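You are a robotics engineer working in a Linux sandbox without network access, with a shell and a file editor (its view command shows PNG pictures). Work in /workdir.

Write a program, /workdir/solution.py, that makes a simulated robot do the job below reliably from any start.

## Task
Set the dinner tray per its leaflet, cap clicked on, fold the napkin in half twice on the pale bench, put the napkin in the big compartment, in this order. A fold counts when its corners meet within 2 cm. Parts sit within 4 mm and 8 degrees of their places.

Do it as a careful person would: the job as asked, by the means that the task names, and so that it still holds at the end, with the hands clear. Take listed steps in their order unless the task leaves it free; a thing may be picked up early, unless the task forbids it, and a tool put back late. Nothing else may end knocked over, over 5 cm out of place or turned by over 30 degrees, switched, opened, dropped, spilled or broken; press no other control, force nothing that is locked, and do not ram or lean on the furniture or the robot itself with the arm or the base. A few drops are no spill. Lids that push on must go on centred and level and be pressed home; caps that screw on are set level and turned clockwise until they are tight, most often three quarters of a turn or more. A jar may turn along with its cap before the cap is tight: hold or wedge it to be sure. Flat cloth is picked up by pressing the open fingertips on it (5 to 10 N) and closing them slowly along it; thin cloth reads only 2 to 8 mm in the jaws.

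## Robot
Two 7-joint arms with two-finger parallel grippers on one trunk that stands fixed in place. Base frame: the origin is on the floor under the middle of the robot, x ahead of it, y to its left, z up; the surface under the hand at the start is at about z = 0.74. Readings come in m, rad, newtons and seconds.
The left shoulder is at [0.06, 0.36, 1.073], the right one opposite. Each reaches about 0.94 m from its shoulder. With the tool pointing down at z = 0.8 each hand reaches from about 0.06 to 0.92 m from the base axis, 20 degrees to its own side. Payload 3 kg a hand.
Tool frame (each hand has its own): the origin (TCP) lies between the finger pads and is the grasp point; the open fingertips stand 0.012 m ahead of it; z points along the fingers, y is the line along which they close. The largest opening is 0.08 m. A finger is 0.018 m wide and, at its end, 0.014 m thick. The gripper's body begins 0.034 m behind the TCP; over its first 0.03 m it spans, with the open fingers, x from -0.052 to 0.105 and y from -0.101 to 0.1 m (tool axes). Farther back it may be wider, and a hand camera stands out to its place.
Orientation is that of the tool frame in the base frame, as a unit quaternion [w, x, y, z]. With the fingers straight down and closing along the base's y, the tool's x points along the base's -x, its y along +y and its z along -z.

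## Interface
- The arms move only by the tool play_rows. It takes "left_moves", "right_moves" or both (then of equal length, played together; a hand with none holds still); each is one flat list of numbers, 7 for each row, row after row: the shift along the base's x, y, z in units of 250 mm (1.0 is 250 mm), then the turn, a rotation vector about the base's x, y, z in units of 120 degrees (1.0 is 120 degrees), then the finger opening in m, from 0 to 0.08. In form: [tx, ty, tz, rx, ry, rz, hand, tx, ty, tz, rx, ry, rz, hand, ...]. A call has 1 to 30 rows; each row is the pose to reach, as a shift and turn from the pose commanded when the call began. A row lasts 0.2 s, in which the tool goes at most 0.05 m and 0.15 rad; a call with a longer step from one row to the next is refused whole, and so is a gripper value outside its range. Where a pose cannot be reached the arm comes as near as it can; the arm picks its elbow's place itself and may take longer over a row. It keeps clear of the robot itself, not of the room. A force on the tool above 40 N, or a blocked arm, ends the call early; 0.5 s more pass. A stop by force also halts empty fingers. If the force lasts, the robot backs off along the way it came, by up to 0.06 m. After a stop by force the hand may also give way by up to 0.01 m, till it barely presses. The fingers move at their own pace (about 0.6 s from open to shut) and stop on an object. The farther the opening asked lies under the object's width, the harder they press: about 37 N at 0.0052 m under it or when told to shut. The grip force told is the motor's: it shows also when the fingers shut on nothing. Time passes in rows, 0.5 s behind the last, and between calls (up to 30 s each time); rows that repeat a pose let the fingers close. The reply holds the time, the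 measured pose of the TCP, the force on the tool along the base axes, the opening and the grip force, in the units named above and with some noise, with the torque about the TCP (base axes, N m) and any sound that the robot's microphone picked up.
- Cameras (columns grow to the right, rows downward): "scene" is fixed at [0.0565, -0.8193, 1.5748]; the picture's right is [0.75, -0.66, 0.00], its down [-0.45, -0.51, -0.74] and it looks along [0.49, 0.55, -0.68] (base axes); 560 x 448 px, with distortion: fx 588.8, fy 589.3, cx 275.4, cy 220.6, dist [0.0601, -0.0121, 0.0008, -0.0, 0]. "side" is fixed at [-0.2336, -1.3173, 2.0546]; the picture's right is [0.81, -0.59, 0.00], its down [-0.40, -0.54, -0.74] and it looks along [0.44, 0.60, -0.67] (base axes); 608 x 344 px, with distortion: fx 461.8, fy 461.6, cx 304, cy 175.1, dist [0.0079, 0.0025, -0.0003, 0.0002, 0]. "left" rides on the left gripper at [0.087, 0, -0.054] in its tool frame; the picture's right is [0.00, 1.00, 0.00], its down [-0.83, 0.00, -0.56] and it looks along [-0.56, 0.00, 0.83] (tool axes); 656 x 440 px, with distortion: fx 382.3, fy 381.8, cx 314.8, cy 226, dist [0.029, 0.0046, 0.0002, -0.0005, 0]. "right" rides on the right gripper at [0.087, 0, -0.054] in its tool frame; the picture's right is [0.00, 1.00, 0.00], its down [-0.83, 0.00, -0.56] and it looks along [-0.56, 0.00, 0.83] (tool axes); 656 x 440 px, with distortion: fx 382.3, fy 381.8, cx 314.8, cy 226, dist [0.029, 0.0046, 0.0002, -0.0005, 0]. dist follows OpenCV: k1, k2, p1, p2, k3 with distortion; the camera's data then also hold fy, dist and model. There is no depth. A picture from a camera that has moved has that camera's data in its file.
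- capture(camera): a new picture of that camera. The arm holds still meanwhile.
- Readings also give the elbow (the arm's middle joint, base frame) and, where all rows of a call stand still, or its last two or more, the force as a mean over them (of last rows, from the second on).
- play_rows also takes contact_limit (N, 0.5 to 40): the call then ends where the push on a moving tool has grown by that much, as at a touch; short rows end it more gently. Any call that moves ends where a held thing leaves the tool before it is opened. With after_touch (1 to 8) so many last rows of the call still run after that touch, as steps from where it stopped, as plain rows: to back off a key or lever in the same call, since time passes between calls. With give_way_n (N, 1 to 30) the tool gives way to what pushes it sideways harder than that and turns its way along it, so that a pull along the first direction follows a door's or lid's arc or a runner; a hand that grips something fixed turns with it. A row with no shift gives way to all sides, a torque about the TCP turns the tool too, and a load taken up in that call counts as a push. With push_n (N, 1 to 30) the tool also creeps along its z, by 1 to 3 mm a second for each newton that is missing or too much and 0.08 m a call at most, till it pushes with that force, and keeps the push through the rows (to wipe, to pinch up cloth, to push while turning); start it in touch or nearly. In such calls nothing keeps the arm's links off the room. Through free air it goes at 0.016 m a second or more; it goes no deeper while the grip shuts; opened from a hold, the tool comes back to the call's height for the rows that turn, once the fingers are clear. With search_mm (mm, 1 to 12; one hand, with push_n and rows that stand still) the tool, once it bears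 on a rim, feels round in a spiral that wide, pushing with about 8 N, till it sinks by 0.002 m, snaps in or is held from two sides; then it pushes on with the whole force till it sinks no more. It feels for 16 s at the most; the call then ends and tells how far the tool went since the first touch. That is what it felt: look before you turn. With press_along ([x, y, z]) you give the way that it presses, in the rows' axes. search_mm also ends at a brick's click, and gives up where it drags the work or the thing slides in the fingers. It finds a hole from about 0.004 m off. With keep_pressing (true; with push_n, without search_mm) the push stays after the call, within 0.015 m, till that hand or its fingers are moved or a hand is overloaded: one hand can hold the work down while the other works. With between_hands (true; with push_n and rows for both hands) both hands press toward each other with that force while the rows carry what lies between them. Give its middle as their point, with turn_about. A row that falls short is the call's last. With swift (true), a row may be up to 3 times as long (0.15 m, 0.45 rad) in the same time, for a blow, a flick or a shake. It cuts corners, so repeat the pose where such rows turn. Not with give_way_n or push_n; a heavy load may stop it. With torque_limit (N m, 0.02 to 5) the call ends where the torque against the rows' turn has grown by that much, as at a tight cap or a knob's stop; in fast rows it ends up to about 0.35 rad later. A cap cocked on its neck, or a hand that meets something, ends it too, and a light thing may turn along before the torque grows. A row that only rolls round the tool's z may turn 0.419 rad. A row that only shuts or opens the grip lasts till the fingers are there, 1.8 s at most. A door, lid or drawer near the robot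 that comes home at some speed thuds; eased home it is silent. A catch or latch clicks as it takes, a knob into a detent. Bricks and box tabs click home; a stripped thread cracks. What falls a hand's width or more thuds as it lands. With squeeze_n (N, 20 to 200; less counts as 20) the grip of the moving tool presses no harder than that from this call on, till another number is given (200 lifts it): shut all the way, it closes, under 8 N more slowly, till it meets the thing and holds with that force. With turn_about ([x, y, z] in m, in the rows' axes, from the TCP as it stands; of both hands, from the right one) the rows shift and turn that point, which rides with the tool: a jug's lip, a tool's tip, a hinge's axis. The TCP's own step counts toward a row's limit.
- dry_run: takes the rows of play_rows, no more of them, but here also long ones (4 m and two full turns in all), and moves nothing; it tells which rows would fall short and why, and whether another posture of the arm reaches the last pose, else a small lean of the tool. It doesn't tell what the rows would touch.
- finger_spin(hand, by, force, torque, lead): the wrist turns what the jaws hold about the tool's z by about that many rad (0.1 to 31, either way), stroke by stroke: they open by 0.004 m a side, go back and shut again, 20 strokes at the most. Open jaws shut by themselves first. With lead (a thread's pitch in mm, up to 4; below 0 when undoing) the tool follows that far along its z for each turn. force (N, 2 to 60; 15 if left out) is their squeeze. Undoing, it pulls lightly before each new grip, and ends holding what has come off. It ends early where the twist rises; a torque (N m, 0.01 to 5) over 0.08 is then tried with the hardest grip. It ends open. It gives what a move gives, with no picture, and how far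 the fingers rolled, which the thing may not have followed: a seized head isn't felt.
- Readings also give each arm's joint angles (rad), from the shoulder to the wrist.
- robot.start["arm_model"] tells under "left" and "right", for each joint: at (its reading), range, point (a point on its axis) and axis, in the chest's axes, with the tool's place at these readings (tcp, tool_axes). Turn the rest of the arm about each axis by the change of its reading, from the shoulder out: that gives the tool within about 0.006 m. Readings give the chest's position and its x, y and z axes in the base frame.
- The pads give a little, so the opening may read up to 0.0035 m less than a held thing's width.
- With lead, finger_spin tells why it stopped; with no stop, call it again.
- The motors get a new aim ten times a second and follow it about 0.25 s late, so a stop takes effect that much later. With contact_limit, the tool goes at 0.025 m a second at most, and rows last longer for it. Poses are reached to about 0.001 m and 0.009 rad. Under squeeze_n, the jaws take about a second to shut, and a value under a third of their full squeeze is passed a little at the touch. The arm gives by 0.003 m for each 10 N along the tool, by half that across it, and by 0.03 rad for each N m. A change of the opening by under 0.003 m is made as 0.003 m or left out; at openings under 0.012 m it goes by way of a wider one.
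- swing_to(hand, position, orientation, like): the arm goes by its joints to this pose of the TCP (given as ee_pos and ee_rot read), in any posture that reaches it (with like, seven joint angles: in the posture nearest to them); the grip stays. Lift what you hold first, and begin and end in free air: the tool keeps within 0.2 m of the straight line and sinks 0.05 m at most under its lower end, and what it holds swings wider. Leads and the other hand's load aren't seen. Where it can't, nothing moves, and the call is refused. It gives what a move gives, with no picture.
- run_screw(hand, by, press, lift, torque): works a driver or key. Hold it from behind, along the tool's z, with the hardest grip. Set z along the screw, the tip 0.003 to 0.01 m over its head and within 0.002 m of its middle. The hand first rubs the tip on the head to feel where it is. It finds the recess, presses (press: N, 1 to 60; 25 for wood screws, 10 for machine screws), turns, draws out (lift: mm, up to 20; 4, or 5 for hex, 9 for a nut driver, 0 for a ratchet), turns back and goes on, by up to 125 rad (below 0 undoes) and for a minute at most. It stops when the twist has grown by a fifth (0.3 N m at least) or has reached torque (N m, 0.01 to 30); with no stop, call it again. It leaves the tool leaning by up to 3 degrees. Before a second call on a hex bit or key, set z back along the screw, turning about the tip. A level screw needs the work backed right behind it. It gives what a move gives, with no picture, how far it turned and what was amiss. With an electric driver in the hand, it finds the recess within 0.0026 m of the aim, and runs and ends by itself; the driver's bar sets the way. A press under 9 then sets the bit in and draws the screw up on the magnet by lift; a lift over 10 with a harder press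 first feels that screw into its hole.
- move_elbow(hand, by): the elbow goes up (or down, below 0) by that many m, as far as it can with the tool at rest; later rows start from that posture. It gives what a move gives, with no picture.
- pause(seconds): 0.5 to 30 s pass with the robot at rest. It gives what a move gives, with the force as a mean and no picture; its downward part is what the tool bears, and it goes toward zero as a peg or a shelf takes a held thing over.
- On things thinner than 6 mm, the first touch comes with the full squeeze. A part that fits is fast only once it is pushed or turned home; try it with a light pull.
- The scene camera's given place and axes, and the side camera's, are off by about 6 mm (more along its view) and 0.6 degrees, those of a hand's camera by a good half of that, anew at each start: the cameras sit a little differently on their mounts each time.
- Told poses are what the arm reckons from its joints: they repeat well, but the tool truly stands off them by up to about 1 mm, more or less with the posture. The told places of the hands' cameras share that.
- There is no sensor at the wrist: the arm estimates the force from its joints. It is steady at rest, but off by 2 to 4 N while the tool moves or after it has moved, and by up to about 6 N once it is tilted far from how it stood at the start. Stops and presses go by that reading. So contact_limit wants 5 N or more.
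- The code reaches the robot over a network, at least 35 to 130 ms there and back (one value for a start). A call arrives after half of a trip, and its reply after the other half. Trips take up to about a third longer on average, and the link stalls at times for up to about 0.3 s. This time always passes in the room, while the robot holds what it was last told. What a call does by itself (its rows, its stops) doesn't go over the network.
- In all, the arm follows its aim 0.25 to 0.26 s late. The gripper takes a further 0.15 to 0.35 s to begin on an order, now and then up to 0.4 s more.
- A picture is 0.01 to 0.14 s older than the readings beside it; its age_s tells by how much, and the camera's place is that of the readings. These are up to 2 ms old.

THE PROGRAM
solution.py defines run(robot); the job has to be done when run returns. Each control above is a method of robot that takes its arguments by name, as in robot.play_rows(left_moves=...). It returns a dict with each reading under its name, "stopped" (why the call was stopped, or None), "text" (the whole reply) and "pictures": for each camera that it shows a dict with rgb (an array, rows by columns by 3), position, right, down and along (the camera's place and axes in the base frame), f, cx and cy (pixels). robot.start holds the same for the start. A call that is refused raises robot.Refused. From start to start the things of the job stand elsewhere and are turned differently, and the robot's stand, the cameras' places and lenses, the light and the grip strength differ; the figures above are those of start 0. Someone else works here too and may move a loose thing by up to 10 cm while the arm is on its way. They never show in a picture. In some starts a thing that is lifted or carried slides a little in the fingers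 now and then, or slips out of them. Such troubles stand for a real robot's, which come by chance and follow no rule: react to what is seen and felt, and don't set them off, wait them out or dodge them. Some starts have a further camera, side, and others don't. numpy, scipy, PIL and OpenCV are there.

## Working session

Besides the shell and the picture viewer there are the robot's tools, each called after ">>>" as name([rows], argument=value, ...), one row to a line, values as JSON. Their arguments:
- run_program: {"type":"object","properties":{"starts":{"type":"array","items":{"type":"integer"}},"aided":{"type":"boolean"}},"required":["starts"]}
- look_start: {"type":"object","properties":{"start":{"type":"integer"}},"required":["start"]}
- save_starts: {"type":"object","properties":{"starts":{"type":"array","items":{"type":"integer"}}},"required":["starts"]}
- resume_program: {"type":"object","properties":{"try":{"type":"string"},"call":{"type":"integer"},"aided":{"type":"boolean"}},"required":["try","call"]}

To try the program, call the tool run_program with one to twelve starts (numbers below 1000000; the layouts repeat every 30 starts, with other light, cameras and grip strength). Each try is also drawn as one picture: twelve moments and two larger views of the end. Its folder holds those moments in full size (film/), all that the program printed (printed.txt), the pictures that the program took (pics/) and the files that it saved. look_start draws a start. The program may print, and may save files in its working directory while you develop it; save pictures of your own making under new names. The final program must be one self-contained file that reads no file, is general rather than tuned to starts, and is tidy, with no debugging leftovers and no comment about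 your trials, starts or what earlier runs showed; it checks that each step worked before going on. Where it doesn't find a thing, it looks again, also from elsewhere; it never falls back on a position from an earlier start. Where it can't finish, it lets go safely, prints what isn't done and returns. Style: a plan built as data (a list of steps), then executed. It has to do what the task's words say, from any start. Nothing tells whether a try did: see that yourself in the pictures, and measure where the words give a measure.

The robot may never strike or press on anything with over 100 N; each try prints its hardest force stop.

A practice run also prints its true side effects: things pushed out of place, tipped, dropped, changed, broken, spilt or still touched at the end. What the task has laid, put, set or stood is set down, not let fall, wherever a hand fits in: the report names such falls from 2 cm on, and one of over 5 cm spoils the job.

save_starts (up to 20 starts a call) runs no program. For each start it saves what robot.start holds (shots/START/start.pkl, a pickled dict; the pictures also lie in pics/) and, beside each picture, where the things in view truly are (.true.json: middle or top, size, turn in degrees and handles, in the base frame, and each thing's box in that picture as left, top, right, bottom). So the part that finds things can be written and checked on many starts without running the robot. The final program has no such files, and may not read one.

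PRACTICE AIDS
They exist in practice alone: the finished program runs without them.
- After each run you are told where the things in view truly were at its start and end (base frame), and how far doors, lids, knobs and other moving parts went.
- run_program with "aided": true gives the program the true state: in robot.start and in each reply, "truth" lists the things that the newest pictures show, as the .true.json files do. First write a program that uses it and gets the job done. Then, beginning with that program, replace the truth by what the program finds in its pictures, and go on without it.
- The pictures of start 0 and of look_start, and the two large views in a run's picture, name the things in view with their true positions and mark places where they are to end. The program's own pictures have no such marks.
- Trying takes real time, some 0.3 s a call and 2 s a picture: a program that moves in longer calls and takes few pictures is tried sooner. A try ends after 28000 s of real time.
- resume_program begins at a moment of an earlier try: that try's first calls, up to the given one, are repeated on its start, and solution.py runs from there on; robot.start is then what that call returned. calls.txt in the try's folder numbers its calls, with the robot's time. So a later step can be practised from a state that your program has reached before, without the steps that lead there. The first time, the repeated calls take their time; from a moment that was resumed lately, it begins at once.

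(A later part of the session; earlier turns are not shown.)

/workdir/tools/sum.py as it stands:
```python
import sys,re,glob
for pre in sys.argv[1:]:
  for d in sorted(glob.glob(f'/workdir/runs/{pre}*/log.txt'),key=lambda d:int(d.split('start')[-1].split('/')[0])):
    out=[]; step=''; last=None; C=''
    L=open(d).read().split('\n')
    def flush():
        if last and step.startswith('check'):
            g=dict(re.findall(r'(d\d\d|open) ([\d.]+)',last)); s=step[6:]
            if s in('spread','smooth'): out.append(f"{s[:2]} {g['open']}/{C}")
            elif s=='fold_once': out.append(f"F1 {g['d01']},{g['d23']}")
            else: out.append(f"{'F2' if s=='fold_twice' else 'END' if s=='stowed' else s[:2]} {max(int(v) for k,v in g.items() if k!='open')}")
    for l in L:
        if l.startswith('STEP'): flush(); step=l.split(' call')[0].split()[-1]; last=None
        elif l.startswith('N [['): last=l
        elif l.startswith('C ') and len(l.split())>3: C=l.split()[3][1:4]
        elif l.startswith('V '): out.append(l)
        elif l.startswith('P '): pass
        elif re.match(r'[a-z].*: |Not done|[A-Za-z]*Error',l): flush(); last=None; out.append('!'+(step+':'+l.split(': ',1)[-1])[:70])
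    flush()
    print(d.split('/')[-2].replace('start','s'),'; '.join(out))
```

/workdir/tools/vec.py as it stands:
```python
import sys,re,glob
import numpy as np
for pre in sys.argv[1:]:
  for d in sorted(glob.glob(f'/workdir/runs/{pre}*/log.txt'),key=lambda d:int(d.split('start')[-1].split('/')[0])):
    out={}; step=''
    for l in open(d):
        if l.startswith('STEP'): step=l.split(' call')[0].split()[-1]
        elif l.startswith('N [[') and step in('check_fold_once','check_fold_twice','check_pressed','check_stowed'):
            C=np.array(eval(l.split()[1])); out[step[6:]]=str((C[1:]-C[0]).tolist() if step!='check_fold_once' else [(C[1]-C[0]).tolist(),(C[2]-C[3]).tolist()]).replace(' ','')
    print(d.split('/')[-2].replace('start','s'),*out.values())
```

```bash
cd /workdir; python3 tools/sum.py 107; python3 tools/vec.py 107; cat > tools/P.sh <<'E'
for d in /workdir/runs/$1_*; do echo -n "s${d##*start} "; grep -E "^P " $d/log.txt | tail -n +4 | sed "s/[]['(),]//g; s/left/L/; s/right/R/; s/^P//; s/0\.0/./g" | tr '\n' '|'; echo; done
E
bash tools/P.sh 107
```

```text
107_s32 V 0.049 0.048; sp 0.94/.89; sm 1.0/.94; F1 13,10; F2 30; pr 17; END 14
107_s41 V 0.054 0.055; sp 0.9/.85; sm 0.93/.88; sm 0.95/.90; !fold_once:the fingers did not get hold of the napkin; F1 283,284; !check_fold_once:fold the napkin in half; fold it in half again; press 
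107_s42 V 0.054 0.048; sp 0.89/.83; sm 0.99/.90; F1 14,8; F2 63; pr 36; pr 37; !check_pressed:press the fold flat; put the napkin in the big compartme
107_s43 V 0.049 0.055; sp 0.87/.81; sm 0.97/.92; F1 10,5; F2 71; pr 107; END 95
107_s44 V 0.049 0.048; sp 0.78/.74; !spread:the napkin is nowhere to be seen; sp 0.78/.74; !check_spread:spread the napkin on the bench; smooth the napkin; fold t
107_s45 V 0.054 0.055; sp 0.95/.90; sm 1.0/.95; F1 10,6; !fold_twice:a layer of the napkin stayed on the bench; F2 296; !fold_twice:the napkin is not in the picture; F2 94; pr 74; END 67
107_s50 V 0.054 0.048; sp 0.91/.86; sm 0.97/.92; F1 13,9; F2 47; pr 27; END 30
107_s51 V 0.049 0.055; sp 0.95/.89; !check_spread:the napkin is nowhere to be seen; sp 0.95/.89; !check_spread:the napkin is nowhere to be seen; !spread:the napkin is nowhere to be seen; sp 0.95/.90; !check_spread:the napkin is nowhere to be seen; sp 0.95/.90; !check_spread:the napkin is nowhere to be seen; !check_spread:spread the napkin on the bench; smooth the napkin; fold t
107_s52 V 0.049 0.048; sp 0.95/.89; sm 1.0/.94; F1 11,8; F2 24; pr 22; END 17
107_s53 V 0.054 0.055; sp 0.94/.87; sm 0.98/.93; F1 10,10; F2 83; pr 85; END 87
107_s54 V 0.054 0.048; sp 0.91/.86; sm 0.98/.92; F1 9,9; F2 49; pr 28; END 18
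107_s55 V 0.049 0.055; sp 0.93/.88; sm 0.99/.94; F1 12,8; F2 28; pr 21; END 18
107_s32 [[1,-12,5],[3,-9,-1]] [[4,-12,0],[19,-12,20],[13,-4,14]] [[4,-12,0],[12,-9,9],[11,-3,8]] [[7,-3,0],[12,-1,8],[10,0,8]]
107_s41 [[7,-283,0],[48,-280,0]]
107_s42 [[-4,-13,-1],[2,-8,-1]] [[5,-10,0],[60,-16,11],[32,3,1]] [[5,-11,0],[-26,-7,1],[-26,9,2]]
107_s43 [[4,-9,0],[2,-5,-1]] [[5,-9,0],[56,10,3],[71,-1,4]] [[7,-8,0],[106,15,4],[30,-9,3]] [[3,-8,0],[95,-3,4],[28,-15,3]]
107_s44
107_s45 [[4,-9,0],[3,-5,-1]] [[5,-9,0],[75,-56,3],[42,-42,5]] [[7,-7,0],[57,-47,3],[-13,-44,1]] [[5,2,-1],[47,-41,2],[-20,-38,-1]]
107_s50 [[7,-11,-2],[5,-7,-1]] [[6,-10,0],[46,-10,4],[31,-3,9]] [[6,-11,-1],[-18,-4,8],[-17,1,7]] [[8,-10,-1],[-20,-2,7],[-17,3,7]]
107_s51
107_s52 [[7,-9,0],[4,-7,-1]] [[5,-10,-1],[6,4,15],[-2,11,7]] [[7,-9,-1],[0,6,6],[-2,11,4]] [[7,-6,-1],[3,2,7],[-4,5,7]]
107_s53 [[3,-9,-1],[4,-9,-1]] [[3,-8,0],[80,-23,4],[80,-14,8]] [[5,-8,0],[84,-15,4],[80,-4,6]] [[5,-1,0],[86,-11,4],[77,4,7]]
107_s54 [[4,-8,0],[6,-7,-1]] [[3,-8,0],[48,1,8],[43,9,9]] [[3,-9,0],[-10,2,3],[-10,16,0]] [[2,-2,-1],[-1,4,4],[-10,12,0]]
107_s55 [[6,-10,1],[4,-7,-1]] [[5,-9,0],[17,1,21],[13,8,21]] [[6,-10,0],[5,6,7],[4,11,4]] [[7,-5,-2],[-1,7,4],[-1,10,3]]
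s32  L .058 4.6 R .096 22.8| R .034 25.6|
s41 
s42  L .029 36.8 R .026 36.5|
s43  L .034 4.6 R .075 32.3| R .031 34.7|
s44 
s45  L .109 33.7 R .025 37.2| L .028 37.6 R .025 37.4| R .037 38.2|
s50  L .027 36.3 R .031 35.8| R .061 6.7|
s51 
s52  L .04 26.8 R .09 26.5| R .052 5.0|
s53  L .029 13.6 R .033 20.3| R .04 7.7|
s54  L .104 38.0 R .031 10.1| R .046 4.6|
s55  L .047 9.6 R .109 39.4| R .059 6.4|
```

```bash
cd /workdir; cat src/h_cloth.py src/i_fold.py
```

```text
# ---------------------------------------------------------------- seeing the napkin

NAPKIN = 0.32               # the length of its side
CLOTH = BENCH + 0.004       # the height at which its edges lie
DIAGONALS = np.array([[-1, 1], [-1, -1], [1, -1], [1, 1]]) / math.sqrt(2)
NEAR_LEFT, NEAR_RIGHT, FAR_RIGHT, FAR_LEFT = range(4)


def disc(size):
    return cv2.getStructuringElement(cv2.MORPH_ELLIPSE, (size, size))


class Cloth:
    """The napkin in one picture: the points that it covers, a mm apart, and its four outermost corners."""

    def __init__(self, view, within, z=CLOTH):
        grid = grid_round(view.on_plane(view.centre, BENCH)[0], 0.33, 0.001)
        yellow = view.from_above(-view.blue * (view.red > 0.05) * (view.red < 0.6), grid, z)
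        body = cv2.morphologyEx(np.uint8((yellow > 0.7) & within(grid)), cv2.MORPH_OPEN, disc(3))
        line = cv2.morphologyEx(view.from_above(-view.blue, grid, z), cv2.MORPH_TOPHAT, disc(7)) > 0.07
        hem = line & (yellow > 0.3) & within(grid) & (cv2.dilate(body, disc(25)) > 0)     # beyond a white stripe
        mask = ndimage.binary_fill_holes(cv2.morphologyEx(body | hem, cv2.MORPH_CLOSE, disc(17)))
        found = patches(cv2.morphologyEx(np.uint8(mask), cv2.MORPH_OPEN, disc(5)), 2500)
        if not found:
            raise Failed("the napkin is not in the picture")
        self.view, self.points = view, grid[found[0]]
        self.whole = view.shows(view.project(at(self.points, z)), 5).all()
        self.area = len(self.points) * 0.001 ** 2
        self.yaw = wrap(cv2.minAreaRect(self.points.astype(np.float32))[2], 90)
        self.corners = np.array([self.outermost(placed(way, (0, 0, self.yaw))) for way in DIAGONALS])
        self.middle = self.corners.mean(0)
        self.sides = norm(np.roll(self.corners, -1, 0) - self.corners)      # from each corner to the next

    def outermost(self, way):
        reach = self.points @ way
        tip = self.points[reach > reach.max() - 0.002].mean(0)
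        return tip + 0.004 * np.asarray(way)

    def centred(self, spot, leftward):
        """A spot near the open napkin's middle line, put right on it by the stripe that runs beside that line."""
        steps = np.arange(-0.026, 0.016, 0.0005)
        grid = spot + steps[:, None, None] * leftward + np.linspace(-0.005, 0.005, 6)[:, None] * left_of(leftward)
        blue = self.view.from_above(self.view.blue, grid, BENCH + 0.002).mean(1)
        white = np.maximum(blue - np.median(blue) - 0.15, 0)
        return spot + (np.average(steps, weights=white) + 0.0045) * leftward if white.max() > 0.15 else spot


def on_bench(job):
    return lambda points: points[..., 0] > job.edge + 0.002


def see_napkin(job, hand, height, z=CLOTH):
    """Looks straight down on the napkin where it was last seen or laid; if it isn't there, all over the bench."""
    spots = [] if job.napkin is None else [job.napkin]
    for spot in spots + [placed(offset, job.prep) for offset in ((0.18, 0.12), (0.05, -0.3), (0.2, -0.1), (0.0, 0.1))]:
        for _ in range(2):
            waypoint = looking_at(spot + (0.08 * height, 0), height, *((-45, 25) if hand == "left" else (0, 34)))
            try:
                cloth = Cloth(job.look(hand, waypoint), on_bench(job), z)
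            except Failed:
                break
            job.napkin = spot = cloth.middle
            if cloth.whole:
                return cloth
            height = max(height, 0.43)
    raise Failed("the napkin is nowhere to be seen")


# ---------------------------------------------------------------- handling the napkin

SPREAD, SMOOTH, FOLDED_ONCE, FOLDED_TWICE = "spread", "smooth", "folded once", "folded twice"
PRESSED, STOWED = "pressed", "stowed"
INSET = 0.02                # how far from both its edges a corner is pinched
HOLD_SPAN = 0.256           # between the hands that hold two such corners
END_BITE, END_PUSH, END_TILTS, STOW_BITE = 0.05, 14, (1.5, 3.2), 0.05


def abreast(middle, span, yaws, angle=90.0, pitches=(0, 0), opening=None):
    """Waypoints for both hands' fingertips, the left one at this bearing from the right one; the yaws hold for 90."""
    half = at(heading(angle), 0) * span / 2
    return {hand: tips_at(np.add(middle, sign * half), down(angle - 90 + yaw, pitch), opening)
            for hand, sign, yaw, pitch in zip(HANDS, (1, -1), yaws, pitches)}


def line_of_hands(arms):
    """The middle between both hands' fingertips, their span, and the left one's bearing from the right one."""
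    left, right = (arms.tips(hand)[:2] for hand in HANDS)
    return (left + right) / 2, norm(left - right), bearing(left - right) % 360


def leaflet_foot(job, *ys):
    return min(job.leaflet[0] - (y - job.leaflet[1]) * math.tan(math.radians(job.leaflet[2])) for y in ys)


def free_bench(job):
    """The least and the greatest y between the two trays."""
    return placed(rectangle(*TRAY_SIZE), job.tray)[:, 1].max(), placed(rectangle(*PREP_SIZE), job.prep)[:, 1].min()


def step_aside(arms, worker):
    """Takes the other hand out of the way of the one that is to work."""
    other = "left" if worker == "right" else "right"
    if norm(arms.pos(other) - PARKED[other][0]) > 0.1:
        arms.travel(**{other: PARKED[other]})


def has_cloth(arms, hand):
    return 0.0012 < arms.opening(hand) < 0.013


def keep_hold(arms, *hands):
    if not all(has_cloth(arms, hand) for hand in hands):
        raise Failed("the napkin has slipped")


def jaws_at(grips, opening, gap, z, tilt=0.0):
    """Waypoints for the hands of grips, {hand: (spot, rotation, outward)}, as they shut from an opening to a gap.

    Given an outward way, the inner finger stays and the outer one, tilted down on the bench, scoops up the edge."""
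    return {hand: tips_at(at(spot - np.multiply(outward, opening - max(gap, 0.003)) / 2, z),
                          Rotation.from_rotvec(at(left_of(outward), 0) * tilt, degrees=True) * rotation, gap)
            for hand, (spot, rotation, outward) in grips.items()}


def pinch(arms, grips, opening, push=12, step=0.004, tilts=(0, 0)):
    """Presses the open fingers on the cloth and shuts them."""
    def poses(gap, z=BENCH + 0.0062):
        return jaws_at(grips, opening, gap, z, np.interp(gap, (0.012, opening), tilts[::-1]))

    for _ in range(2):
        arms.go(poses(opening, BENCH + 0.05), poses(opening, BENCH + 0.025), speed=0.06, squeeze_n=200)
        arms.go(poses(opening), speed=0.06)
        rows = [poses(gap) for gap in np.r_[[opening] * 6, np.arange(opening - step, 0.0119, -step), 0.006, 0, 0, 0]]
        arms.follow({hand: [row[hand] for row in rows] for hand in grips}, push_n=push, press_along=[0, 0, -1])
        arms.follow({hand: [(None, None, 0.0), (arms.pos(hand) + 0.008 * UP,)] for hand in grips}, speed=0.06)
        grips = {hand: grip for hand, grip in grips.items() if not has_cloth(arms, hand)}
        if not grips:
            return
    raise Failed("the fingers did not get hold of the napkin")


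def release(arms, grips, opening, z):
    """Undoes a scoop with the fingertips at this height, so that the edge unrolls outward."""
    gaps = np.r_[0, np.arange(0.014, opening, 0.008), opening]
    arms.go(*[jaws_at(grips, opening, gap, z) for gap in gaps], jaws_at(grips, opening, opening, z + 0.05), speed=0.06)


def iron(arms, hand, end, outward, yaw):
    """Holds the cloth down with one finger while the other, as the jaws open, smooths it out as far as this spot."""
    grips, first = {hand: (end - outward * WIDE / 2, down(yaw), outward)}, 0.016
    arms.go(*[jaws_at(grips, WIDE, first, BENCH + z, -1.5) for z in (0.04, 0.008)], speed=0.08)
    gaps = np.r_[[first] * 5, np.arange(first, WIDE, 0.006), WIDE, WIDE]
    arms.move(hand, *[jaws_at(grips, WIDE, gap, BENCH + 0.008, -1.5)[hand] for gap in gaps], push_n=10, press_along=[0, 0, -1])
    arms.go(jaws_at(grips, WIDE, WIDE, BENCH + 0.04), speed=0.08)


def stroke(arms, hand, start, end, yaw=0):
    """Presses the shut fingertips on the cloth and draws it along."""
    arms.travel(**{hand: tips_at(at(start, BENCH + 0.015), down(yaw), 0.0)})
    arms.move(hand, *[tips_at(at(spot, BENCH - 0.0005), down(yaw)) for spot in (start, start, end, end)], speed=0.04)
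    arms.rise(hand, 0.06)


def take_corner(job, hand, corner, inward, yaw):
    """Pinches across a corner, turned from the yaw given as little as keeps the fingers off the trays."""
    spot, tips = corner + INSET * math.sqrt(2) * heading(inward), hand_underside(0.04)
    turn = min((0, -10, 10, -20, 20, -30, 30),
               key=lambda turn: job.floor(placed(tips[tips[:, 2] < 0], (*spot, yaw + turn)), 0.002).max())
    job.arms.travel(**{hand: tips_at(at(spot, BENCH + 0.09), down(yaw + turn), 0.04)})
    pinch(job.arms, {hand: (spot, down(yaw + turn), np.zeros(2))}, 0.04)


def take_edge(job):
    """Draws out the corner that sticks out of the heap, till the next one shows, and takes both."""
    arms, heap = job.arms, see_napkin(job, "left", 0.32)
    corner = heap.outermost(DIAGONALS[NEAR_RIGHT])
    goal = np.array([corner[0] + 0.025, heap.points[:, 1].max() - 0.285])
    if norm(corner - SHOULDER["right"]) > 0.778:
        stroke(arms, "left", corner + (0.018, 0.014), goal + (-0.012, 0.025))
        corner = goal + (-0.03, 0.011)
    step_aside(arms, "right")
    view = job.look("right", tips_at(at(corner + INSET, BENCH + 0.09), down(25), WIDE))
    corner = Cloth(view, lambda points: norm(points - corner) < 0.11).outermost(DIAGONALS[NEAR_RIGHT])
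    take_corner(job, "right", corner, 49, 25)
    arms.go({"right": (at(arms.pos("right"), BENCH + 0.047),)}, {"right": tips_at(at(goal, BENCH + 0.03), down(0))},
            speed=0.12)
    keep_hold(arms, "right")
    drawn = Cloth(job.look("left", looking_at(heap.corners[NEAR_LEFT], 0.30, -45, 25)), on_bench(job))
    corner = drawn.outermost(DIAGONALS[NEAR_LEFT])
    inward = bearing(goal - INSET - corner) + 45
    take_corner(job, "left", corner - 0.002 * heading(inward), inward, inward)


def spare_depth(job):
    """How much farther from the bench's edge than needs be the leaflet lets the napkin lie."""
    return np.clip(leaflet_foot(job, *free_bench(job)) - job.edge - 0.40, 0, 0.015)


def spread(job, _):
    """Lifts the napkin by two corners and lays it out toward the robot, between the trays."""
    arms = job.arms
    take_edge(job)
    middle, span, angle = line_of_hands(arms)
    x, y = job.edge + spare_depth(job), free_bench(job)[0] + 0.193
    reach = SHOULDER["left"][0] + math.sqrt(0.77 ** 2 - (SHOULDER["left"][1] - y - HOLD_SPAN / 2) ** 2)
    far = min(reach, leaflet_foot(job, y - 0.16, y + 0.16) + 0.01) - x

    def held(ahead, z, yaw=20, opening=None):
        return abreast((x + ahead, y, z), HOLD_SPAN, (-45, yaw), opening=opening)

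    arms.go({hand: (at(arms.pos(hand), BENCH + 0.065),) for hand in HANDS},
            abreast(at(middle, 0.91), HOLD_SPAN, (-45, 10), angle),
            abreast(at(middle - (0.04, 0.06), 1.07), HOLD_SPAN, (-45, 20), (angle + 90) / 2),
            abreast((x + 0.2, y + 0.16, 1.07), HOLD_SPAN, (-45, 20)), held(0.2, 1.07), held(far, 1.06), speed=0.15)
    keep_hold(arms, *HANDS)
    job.napkin = np.array([x + 0.17, y])
    arms.go(held(far - 0.008, 1.02), held(0.225, 0.90), held(0.14, 0.825, -15), held(0.09, 0.80, -15),
            held(0.083, 0.765, -15), held(0.06, 0.747, -15), speed=0.1)
    arms.go(*[held(0.06 - gap / 5, 0.747, -15, gap) for gap in (0.014, 0.022, 0.03, 0.04, 0.04)],
            held(0.054, 0.775, -15), held(0.074, 0.81, -15), held(0.115, 0.88, -15), speed=0.1)


def overlook(job, height, z=CLOTH):
    """Has the right camera look at the napkin, with the left hand out of the way."""
    step_aside(job.arms, "right")
    job.cloth = see_napkin(job, "right", height, z)
    return job.cloth


def check_spread(job, result):
    cloth = overlook(job, 0.42)
    if cloth.area > 0.78 * NAPKIN ** 2:
        job.done.add(result)


def smooth(job, _):
    """Strokes the corners that fall short outward with the shut left fingertips, which pulls out the pleats."""
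    arms, cloth = job.arms, job.cloth
    step_aside(arms, "left")
    for near, far, yaw, aside in ((NEAR_LEFT, FAR_LEFT, 0, 0.010), (NEAR_RIGHT, FAR_RIGHT, -90, -0.018)):
        start = cloth.corners[near] - 0.017 * placed(DIAGONALS[near], (0, 0, cloth.yaw))
        short = NAPKIN - 0.004 - norm(cloth.corners[far] - cloth.corners[near])
        stroke(arms, "left", start, start + (-np.clip(short, 0.010, 0.035), aside), yaw)


def check_smooth(job, result):
    cloth = overlook(job, 0.42)
    if cloth.area > 0.9 * NAPKIN ** 2:
        job.done.add(result)


def fold_once(job, _):
    """Pinches up the middle line, lifts till both halves hang, and lays them down along it toward the dinner tray."""
    arms, corners, opening = job.arms, job.cloth.corners, 0.045
    near, far = corners[[NEAR_LEFT, NEAR_RIGHT]].mean(0), corners[[FAR_LEFT, FAR_RIGHT]].mean(0)
    ahead = unit(far - near)
    near, far = (job.cloth.centred(spot, left_of(ahead)) for spot in (near + 0.018 * ahead, far - 0.014 * ahead))
    middle, span, angle = (near + far) / 2, norm(far - near), bearing(ahead) + 180
    arms.travel(left=tips_at(at(near + (0.07, 0.25), 0.92), down(0), opening),
                right=tips_at(at(far - (0.02, 0.08), 0.92), down(0), opening))
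    arms.go(abreast(at(middle, 0.82), span, (-90, -90), angle))
    pinch(arms, {hand: (spot, down(angle - 180), np.zeros(2)) for hand, spot in zip(HANDS, (near, far))},
          opening, 14, 0.008)
    x, y, drop = job.edge + 0.172 + spare_depth(job), free_bench(job)[1] - 0.03, (NAPKIN - opening) / 2
    taut = min(span + 0.006, 0.292)
    back = np.clip(x + 0.239 - leaflet_foot(job, y - 0.04, y - 0.18), 0, 0.058)     # room for the second fold

    def held(along, z, back=0.0, gap=None):
        return abreast((x - back, y - along, z), taut, (-90, -90), 180, opening=gap)

    arms.go(abreast(at(middle, 0.80), span, (-90, -90), angle),
            abreast(at(middle + (0, 0.04), 0.915), taut, (-90, -90), angle), held(0, BENCH + drop + 0.03), speed=0.1)
    keep_hold(arms, *HANDS)
    job.napkin = np.array([x - back, y - 0.11])
    arms.go(held(0.005, BENCH + drop + 0.005), held(drop + 0.015, 0.765), held(drop + 0.024, 0.753),
            held(drop + 0.03, 0.75, back), speed=0.08)
    arms.go(held(drop + 0.03, 0.75, back, 0.025), held(drop + 0.052, 0.755, back), held(drop + 0.052, 0.85, back / 2),
            speed=0.08)
    arms.go({"left": (arms.pos("left") + (0, 0.2, 0.02),)})


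def check_fold_once(job, result):
    cloth = overlook(job, 0.38)
    if cloth.sides[FAR_RIGHT] < 0.175:
        job.done.add(result)


def left_sees(job, way, within):
    """The napkin's outermost point this way, as the left camera shows it from where it is."""
    return Cloth(job.look("left"), lambda points: on_bench(job)(points) & within(points)).outermost(way)


def fold_twice(job, _):
    """Scoops up the strip's far end with both hands and lays it back on the near end."""
    arms, corners, bite = job.arms, job.cloth.corners, END_BITE
    outward = unit(corners[[FAR_LEFT, FAR_RIGHT]].mean(0) - corners[[NEAR_LEFT, NEAR_RIGHT]].mean(0))
    across, angle, opening = left_of(outward), bearing(outward) + 90, bite + 0.012
    span, yaws, leans = 0.126, (-90, 90), (-14, -14)
    spare = (corners[FAR_LEFT] - corners[FAR_RIGHT]) @ across - span
    spots = [corners[corner] + share * spare * across + (opening / 2 - bite) * outward
             for corner, share in ((FAR_LEFT, -0.62), (FAR_RIGHT, 0.38))]
    middle = np.mean(spots, 0)
    arms.travel(**abreast(at(middle - (0.03, 0), 0.92), 0.3, yaws, angle, (0, -15), opening))
    arms.go(abreast(at(middle, 0.835), span + 0.01, yaws, angle, leans))
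    error = left_sees(job, placed(DIAGONALS[FAR_LEFT], (0, 0, angle - 90)), lambda points: True) - corners[FAR_LEFT]
    grips = {"left": (spots[0], down(angle - 180), outward), "right": (spots[1], down(angle, -17), outward)}
    pinch(arms, grips, opening, END_PUSH, tilts=END_TILTS)
    middle, span, angle = line_of_hands(arms)
    beside = corners[FAR_LEFT][1] - middle[1]

    def held(xy, z, gap=None):
        return abreast(at(xy, z), span, yaws, 90, leans, gap)

    top = np.array([min(middle[0] + 0.066, leaflet_foot(job, middle[1] - 0.1, middle[1] + 0.1) - 0.015), middle[1]])
    raised = abreast(at(middle - 0.008 * outward, 0.765), span, yaws, angle, (-7, -17))
    arms.go(raised, held(middle - (0.04, 0), 0.80), speed=0.08)
    if (left_sees(job, outward, lambda points: True) - middle) @ outward > 0.005:
        arms.go(raised, speed=0.08)
        release(arms, grips, opening, BENCH + 0.008)
        raise Failed("a layer of the napkin stayed on the bench")
    arms.go(held(middle - (0.01, 0), 0.83), held(top, 0.895), held(top - (0.072, 0), 0.875),
            held(top - (0.122, 0), 0.835), speed=0.08)
    keep_hold(arms, *HANDS)
    free = left_sees(job, DIAGONALS[NEAR_LEFT], lambda points: points[..., 0] < top[0] - 0.15) - error
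    if norm(free - top - (-0.207, beside)) > 0.04:
        raise Failed("the napkin's free end does not lie straight")
    end, job.napkin = free + (0, 0.002 - beside), free + (0.08, -0.08)

    def over(ahead, z, gap=None):
        return held(end + (ahead, 0), z, gap)

    arms.go(over(0.073, 0.795), over(0.058, 0.775), speed=0.06)
    arms.go(*[over(0.058, 0.775, 0.05)] * 4)
    arms.go(over(0.078, 0.795), over(0.084, 0.795, 0.0), over(0.084, 0.775), over(0.084, 0.751), over(0.034, 0.751),
            over(0.03, 0.77), speed=0.06)
    arms.go(over(0.03, 0.83, 0.05), speed=0.1)


def check_fold_twice(job, result):
    cloth = overlook(job, 0.28)
    if max(cloth.sides) < 0.185:
        job.done.add(result)


def press_hem(job, _):
    """Presses down the end that was held, from the open corner on, which takes the crease out of it."""
    arms, corners = job.arms, job.cloth.corners
    along = unit(corners[NEAR_RIGHT] - corners[NEAR_LEFT])
    spots = [corners[NEAR_LEFT] + 0.014 * left_of(along) + step * along for step in np.arange(0.014, 0.14, 0.022)]
    rotation = down(bearing(along))
    step_aside(arms, "left")
    arms.travel(left=tips_at(at(spots[0], 0.80), rotation, 0.016))
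    for spot in spots[2::-2]:
        iron(arms, "left", spot - 0.02 * left_of(along), -left_of(along), bearing(along))
    arms.go(*[{"left": tips_at(at(spot, BENCH + z), rotation, 0.0)} for spot in spots + spots[:1]
              for z in (0.03, 0.002, 0.002, 0.03)], speed=0.08)


def check_pressed(job, result):
    check_fold_twice(job, result)


def stow(job, _):
    """Scoops up the folded napkin by its closed corner and draws it over the rim into the compartment."""
    arms, corners, bite = job.arms, job.cloth.corners, STOW_BITE
    along, opening = unit(corners[FAR_RIGHT] - corners[NEAR_RIGHT]), bite + 0.012
    outward, yaw = -left_of(along), bearing(along)
    spot = corners[FAR_RIGHT] - 0.033 * along + (opening / 2 - bite - 0.002) * outward
    arms.travel(right=tips_at(at(spot, 0.84), down(yaw), opening))
    pinch(arms, {"right": (spot, down(yaw), outward)}, opening, tilts=(1.0, 2.5))
    tips, job.napkin = arms.tips("right")[:2], placed(COMPARTMENT, job.tray)

    def held(local, z, turn, gap=None):
        return {"right": tips_at(at(placed(local, job.tray), z), down(job.tray[2] + turn), gap)}

    end = np.add(COMPARTMENT, (0.072, -0.09)) + seen_from(tips, (*corners[FAR_RIGHT], yaw))
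    arms.go({"right": tips_at(at(tips, 0.785), down(yaw))}, speed=0.05)
    arms.go(held((0.054, 0.185), 0.785, -20), held((0.049, 0.045), 0.785, -40), held(end + (-0.055, 0.035), 0.785, -30),
            held(end, 0.775, 0), held(end, 0.765, 0), speed=0.08)
    keep_hold(arms, "right")
    arms.go(*[held(end - (0, gap / 2), 0.765, 0, gap) for gap in np.r_[np.arange(0.014, opening, 0.008), opening]],
            held(end - (0, opening / 2), 0.815, 0), speed=0.06)


def check_stowed(job, result):
    cloth = overlook(job, 0.30, CLOTH + 0.007)
    if np.all(np.abs(seen_from(cloth.points, job.tray) - COMPARTMENT) < np.divide(COMPARTMENT_SIZE, 2) + 0.004):
        job.done.add(result)
```

```bash
cd /workdir; cat src/z_plan.py; cat dev/x.py; cat dev/t3.py; cat dev/t2.py; wc -l src/*.py
```

```text
# ---------------------------------------------------------------- the plan

# A step acts, and its check then notes in job.done whether the result is there; it may also strike earlier ones.
Step = namedtuple("Step", "what result act check tries")
PLAN = [
    Step("look round", SURVEYED, lambda job, _: survey(job), None, 3),
    Step("stand the tea cup in its well", CUP_SEAT, fill_seat, check_seat, 6),
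    Step("stand the dipping dish in its well", DISH_SEAT, fill_seat, check_seat, 6),
    Step("put the lid on the cup", LID_SEAT, fill_seat, check_seat, 6),
    Step("stand the vinegar flask in its well", FLASK_SEAT, fill_seat, check_seat, 6),
    Step("click the cap on the flask", CAP_SEAT, fill_seat, check_seat, 6),
    Step("lay the first chopstick in the slot", INNER_STICK_SEAT, fill_seat, check_seat, 6),
    Step("lay the second chopstick in the slot", OUTER_STICK_SEAT, fill_seat, check_seat, 6),
    Step("spread the napkin on the bench", SPREAD, spread, check_spread, 2),
    Step("smooth the napkin", SMOOTH, smooth, check_smooth, 4),
    Step("fold the napkin in half", FOLDED_ONCE, fold_once, check_fold_once, 1),
    Step("fold it in half again", FOLDED_TWICE, fold_twice, check_fold_twice, 4),
    Step("press the fold flat", PRESSED, press_hem, check_pressed, 2),
    Step("put the napkin in the big compartment", STOWED, stow, check_stowed, 1),
]


def attempt(job, action, step):
    """Runs a step's act or check, and tells whether it ran through; if not, the hands let go."""
    try:
        action(job, step.result)
        return True
    except (Failed, job.arms.robot.Refused) as trouble:
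        print(f"{step.what}: {trouble}")
        let_go(job)
        return False


def run(robot):
    job, tried = Job(robot), Counter()
    while open_steps := [step for step in PLAN if step.result not in job.done]:
        step = open_steps[0]
        if tried[step.what] == step.tries:
            print("Not done:", "; ".join(step.what for step in open_steps))
            return
        tried[step.what] += 1
        attempt(job, step.act, step)
        if step.check and not attempt(job, step.check, step):
            attempt(job, step.check, step)
    print("The job is done.")
preset(7)
END_BITE,STOW_BITE=[(0.049,0.048),(0.054,0.055),(0.054,0.048),(0.049,0.055)][start_no()%4]
spy('survey',lambda r,job: print('V',END_BITE,STOW_BITE))
spy('iron',lambda r,*a: snap('iron','left'))
# tracing of cloth moves and state dumps; use after dev/t2.py
STATES={}
_attempt2=attempt
def attempt(job,action,step):
    ok=_attempt2(job,action,step)
    STATES[SPY[0].n]=pickle.dumps({k:(v if k!='cloth' or v is None else dict(vars(v),points=v.points[::7],view=getattr(v.view,'index',None))) for k,v in vars(job).items() if k in('mount','cast','edge','leaflet','tray','prep','napkin','cloth')}|{'done':[s.what for s in PLAN if s.result in job.done]})
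    pickle.dump(STATES,open('states.pkl','wb')); return ok
def restore(run,call,undo=()):
    S=pickle.load(open(f'/workdir/runs/{run}/states.pkl','rb')); d=pickle.loads(S[max(k for k in S if k<=call)]); i0=Job.__init__
    def init(self,robot):
        i0(self,robot)
        for k,v in d.items():
            if k=='cloth' and v is not None: c=Cloth.__new__(Cloth); vars(c).update(v); v=c; c.view=old_view(run,c.view) if vars(c).get('view') is not None else None
            if k=='done': v={s.result for s in PLAN if s.what in v and s.result not in undo}
            setattr(self,k,v)
        for st in PLAN[1:8]: self.offsets[st.result]=np.zeros(2)
        for h in HANDS:
            if self.arms.opening(h)<0.013: self.arms.grip[h]=0.0
        JOB[0]=self
    Job.__init__=init
JOB=[None]
_ji=Job.__init__
def _jinit(self,robot): _ji(self,robot); JOB[0]=self
Job.__init__=_jinit
def snap(tag,*cams):
    for c in cams:
        if c in HANDS: JOB[0].look(c,tag=tag)
        else:
            r=JOB[0].arms.call('capture',camera=c); pic=dict(r['pictures'][c]); pic['rgb']=cv2.imencode('.png',np.asarray(pic['rgb']))[1]
            REC.append((tag,c,pic,r.get('truth'),{}))
    A=JOB[0].arms
    print('N',tag,nap_line(),'tips',[(A.tips(h)*1000).round().astype(int).tolist() for h in HANDS])
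def trace(fn,first,cams):
    """plays the go() calls of function fn pose by pose from its first-th go on, with pictures"""
    g0=Arms.go; count=[0,0]
    def go(self,*poses,**k):
        if sys._getframe(1).f_code.co_name!=fn: return g0(self,*poses,**k)
        count[0]+=1
        if count[0]<first: return g0(self,*poses,**k)
        for p in poses:
            g0(self,p,**k); count[1]+=1; snap(f'{fn}{count[1]}',*cams)
    Arms.go=go
def stop_after(result):
    del PLAN[[s.result for s in PLAN].index(result)+1:]
def variant(options):
    k=int(open('/workdir/variant').read()); open('/workdir/variant','w').write(str(k+1)); print('V',k,options[k%len(options)]); return options[k%len(options)]
def true_corners(job):
    C,_=nap(); job.cloth.corners=C[:,:2].copy()
def before(name,f):
    """runs f(job) before the step function name"""
    for i,s in enumerate(PLAN):
        if s.act.__name__==name:
            def g(job,r,a=s.act): f(job); a(job,r)
            g.__name__=name; PLAN[i]=s._replace(act=g)
def old_view(run,i):
    x=pickle.load(open(f'/workdir/runs/{run}/rec.pkl','rb'))[i]
    return View(dict(x[2],rgb=cv2.imdecode(x[2]['rgb'],1)),x[4]['mount'],x[4]['cast'],x[4][x[1]+'_opening'])
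def note_truth(tag,part,pose,score=None):
    ts=[t for t in SPY[0].truth or [] if part.name in t['name'] and (part is not CUP or 'lid' not in t['name'])]
    if not ts: print('T',tag,part.name,pose,score); return
    t=min(ts,key=lambda t:norm(pose[:3]-t['centre'])); print('T',tag,part.name,'err',((pose[:3]-t['centre'])*1000).round(1),'tilt',round(pose[3],1),t['tilt'],'yaw',round(pose[4]),score and round(score,2))
def spy(name,after):
    f=globals()[name]
    def g(*a,**k):
        r=f(*a,**k); after(r,*a,**k); return r
    globals()[name]=g
spy('measure',lambda r,job,part,*a: note_truth('measure',part,r) if r is not None else print('T measure none',part.name))
spy('find_lying',lambda r,*a: print('T   lying',[(p.round(3),round(float(s),2)) for p,s in r]))
spy('find_part',lambda r,view,part,m,tilt: sys._getframe(2).f_code.co_name!='parts_in' and print('T   close',tilt,[(round(p[3]),round(float(s),2)) for p,s in r[:3]]))
spy('parts_in',lambda r,job,view,part,tilt: print('T found',part.name,tilt,[round(float(s),2) for _,s in r]) if tilt and part is not STICK or not r or r[-1][1]<.6 else 0)
spy('survey',lambda r,job: print('T survey',job.tray,job.prep,job.leaflet,job.edge,job.mount['right']))
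def nap():
    t=[t for t in SPY[0].truth or [] if t['name']=='napkin']
    return (np.array(t[0]['own_corners']),t[0]) if t else (None,None)
def nap_line():
    C,t=nap()
    if C is None: return 'no truth'
    d=lambda i,j: round(1000*norm(C[i]-C[j]))
    return f"{(C*1000).round().astype(int).tolist()} open {t['lies_open']} d01 {d(0,1)} d23 {d(2,3)} d03 {d(0,3)} d12 {d(1,2)} d02 {d(0,2)} d13 {d(1,3)}".replace(', ',',')
_ci=Cloth.__init__
def _cloth(self,*a,**k):
    _ci(self,*a,**k)
    print('C',sys._getframe(2).f_code.co_name,self.whole,f'{self.area/NAPKIN**2:.3f}',(self.corners*1000).round().astype(int).tolist(),[round(1000*v) for v in self.sides]); print('N',nap_line())
Cloth.__init__=_cloth
spy('pinch',lambda r,arms,grips,*a,**k: print('P',[(h,arms.opening(h),arms.state[h+'_grasp_force']) for h in grips]))
spy('left_sees',lambda r,*a: print('C left sees',r))
_attempt=attempt
def attempt(job,action,step):
    print('STEP',step.what,action.__name__,'call',SPY[0].n); ok=_attempt(job,action,step)
    if action is check_seat: print('T offsets',{s.part.name:(o*1000).round(1).tolist() for s,o in job.offsets.items()},job.tray)
    return ok
run=harness(run)
   90 src/a_base.py
  135 src/b_arms.py
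  197 src/c_view.py
   89 src/d_things.py
  162 src/e_parts.py
  141 src/f_job.py
  361 src/g_tray.py
   68 src/h_cloth.py
  322 src/i_fold.py
   45 src/z_plan.py
 1610 total
```

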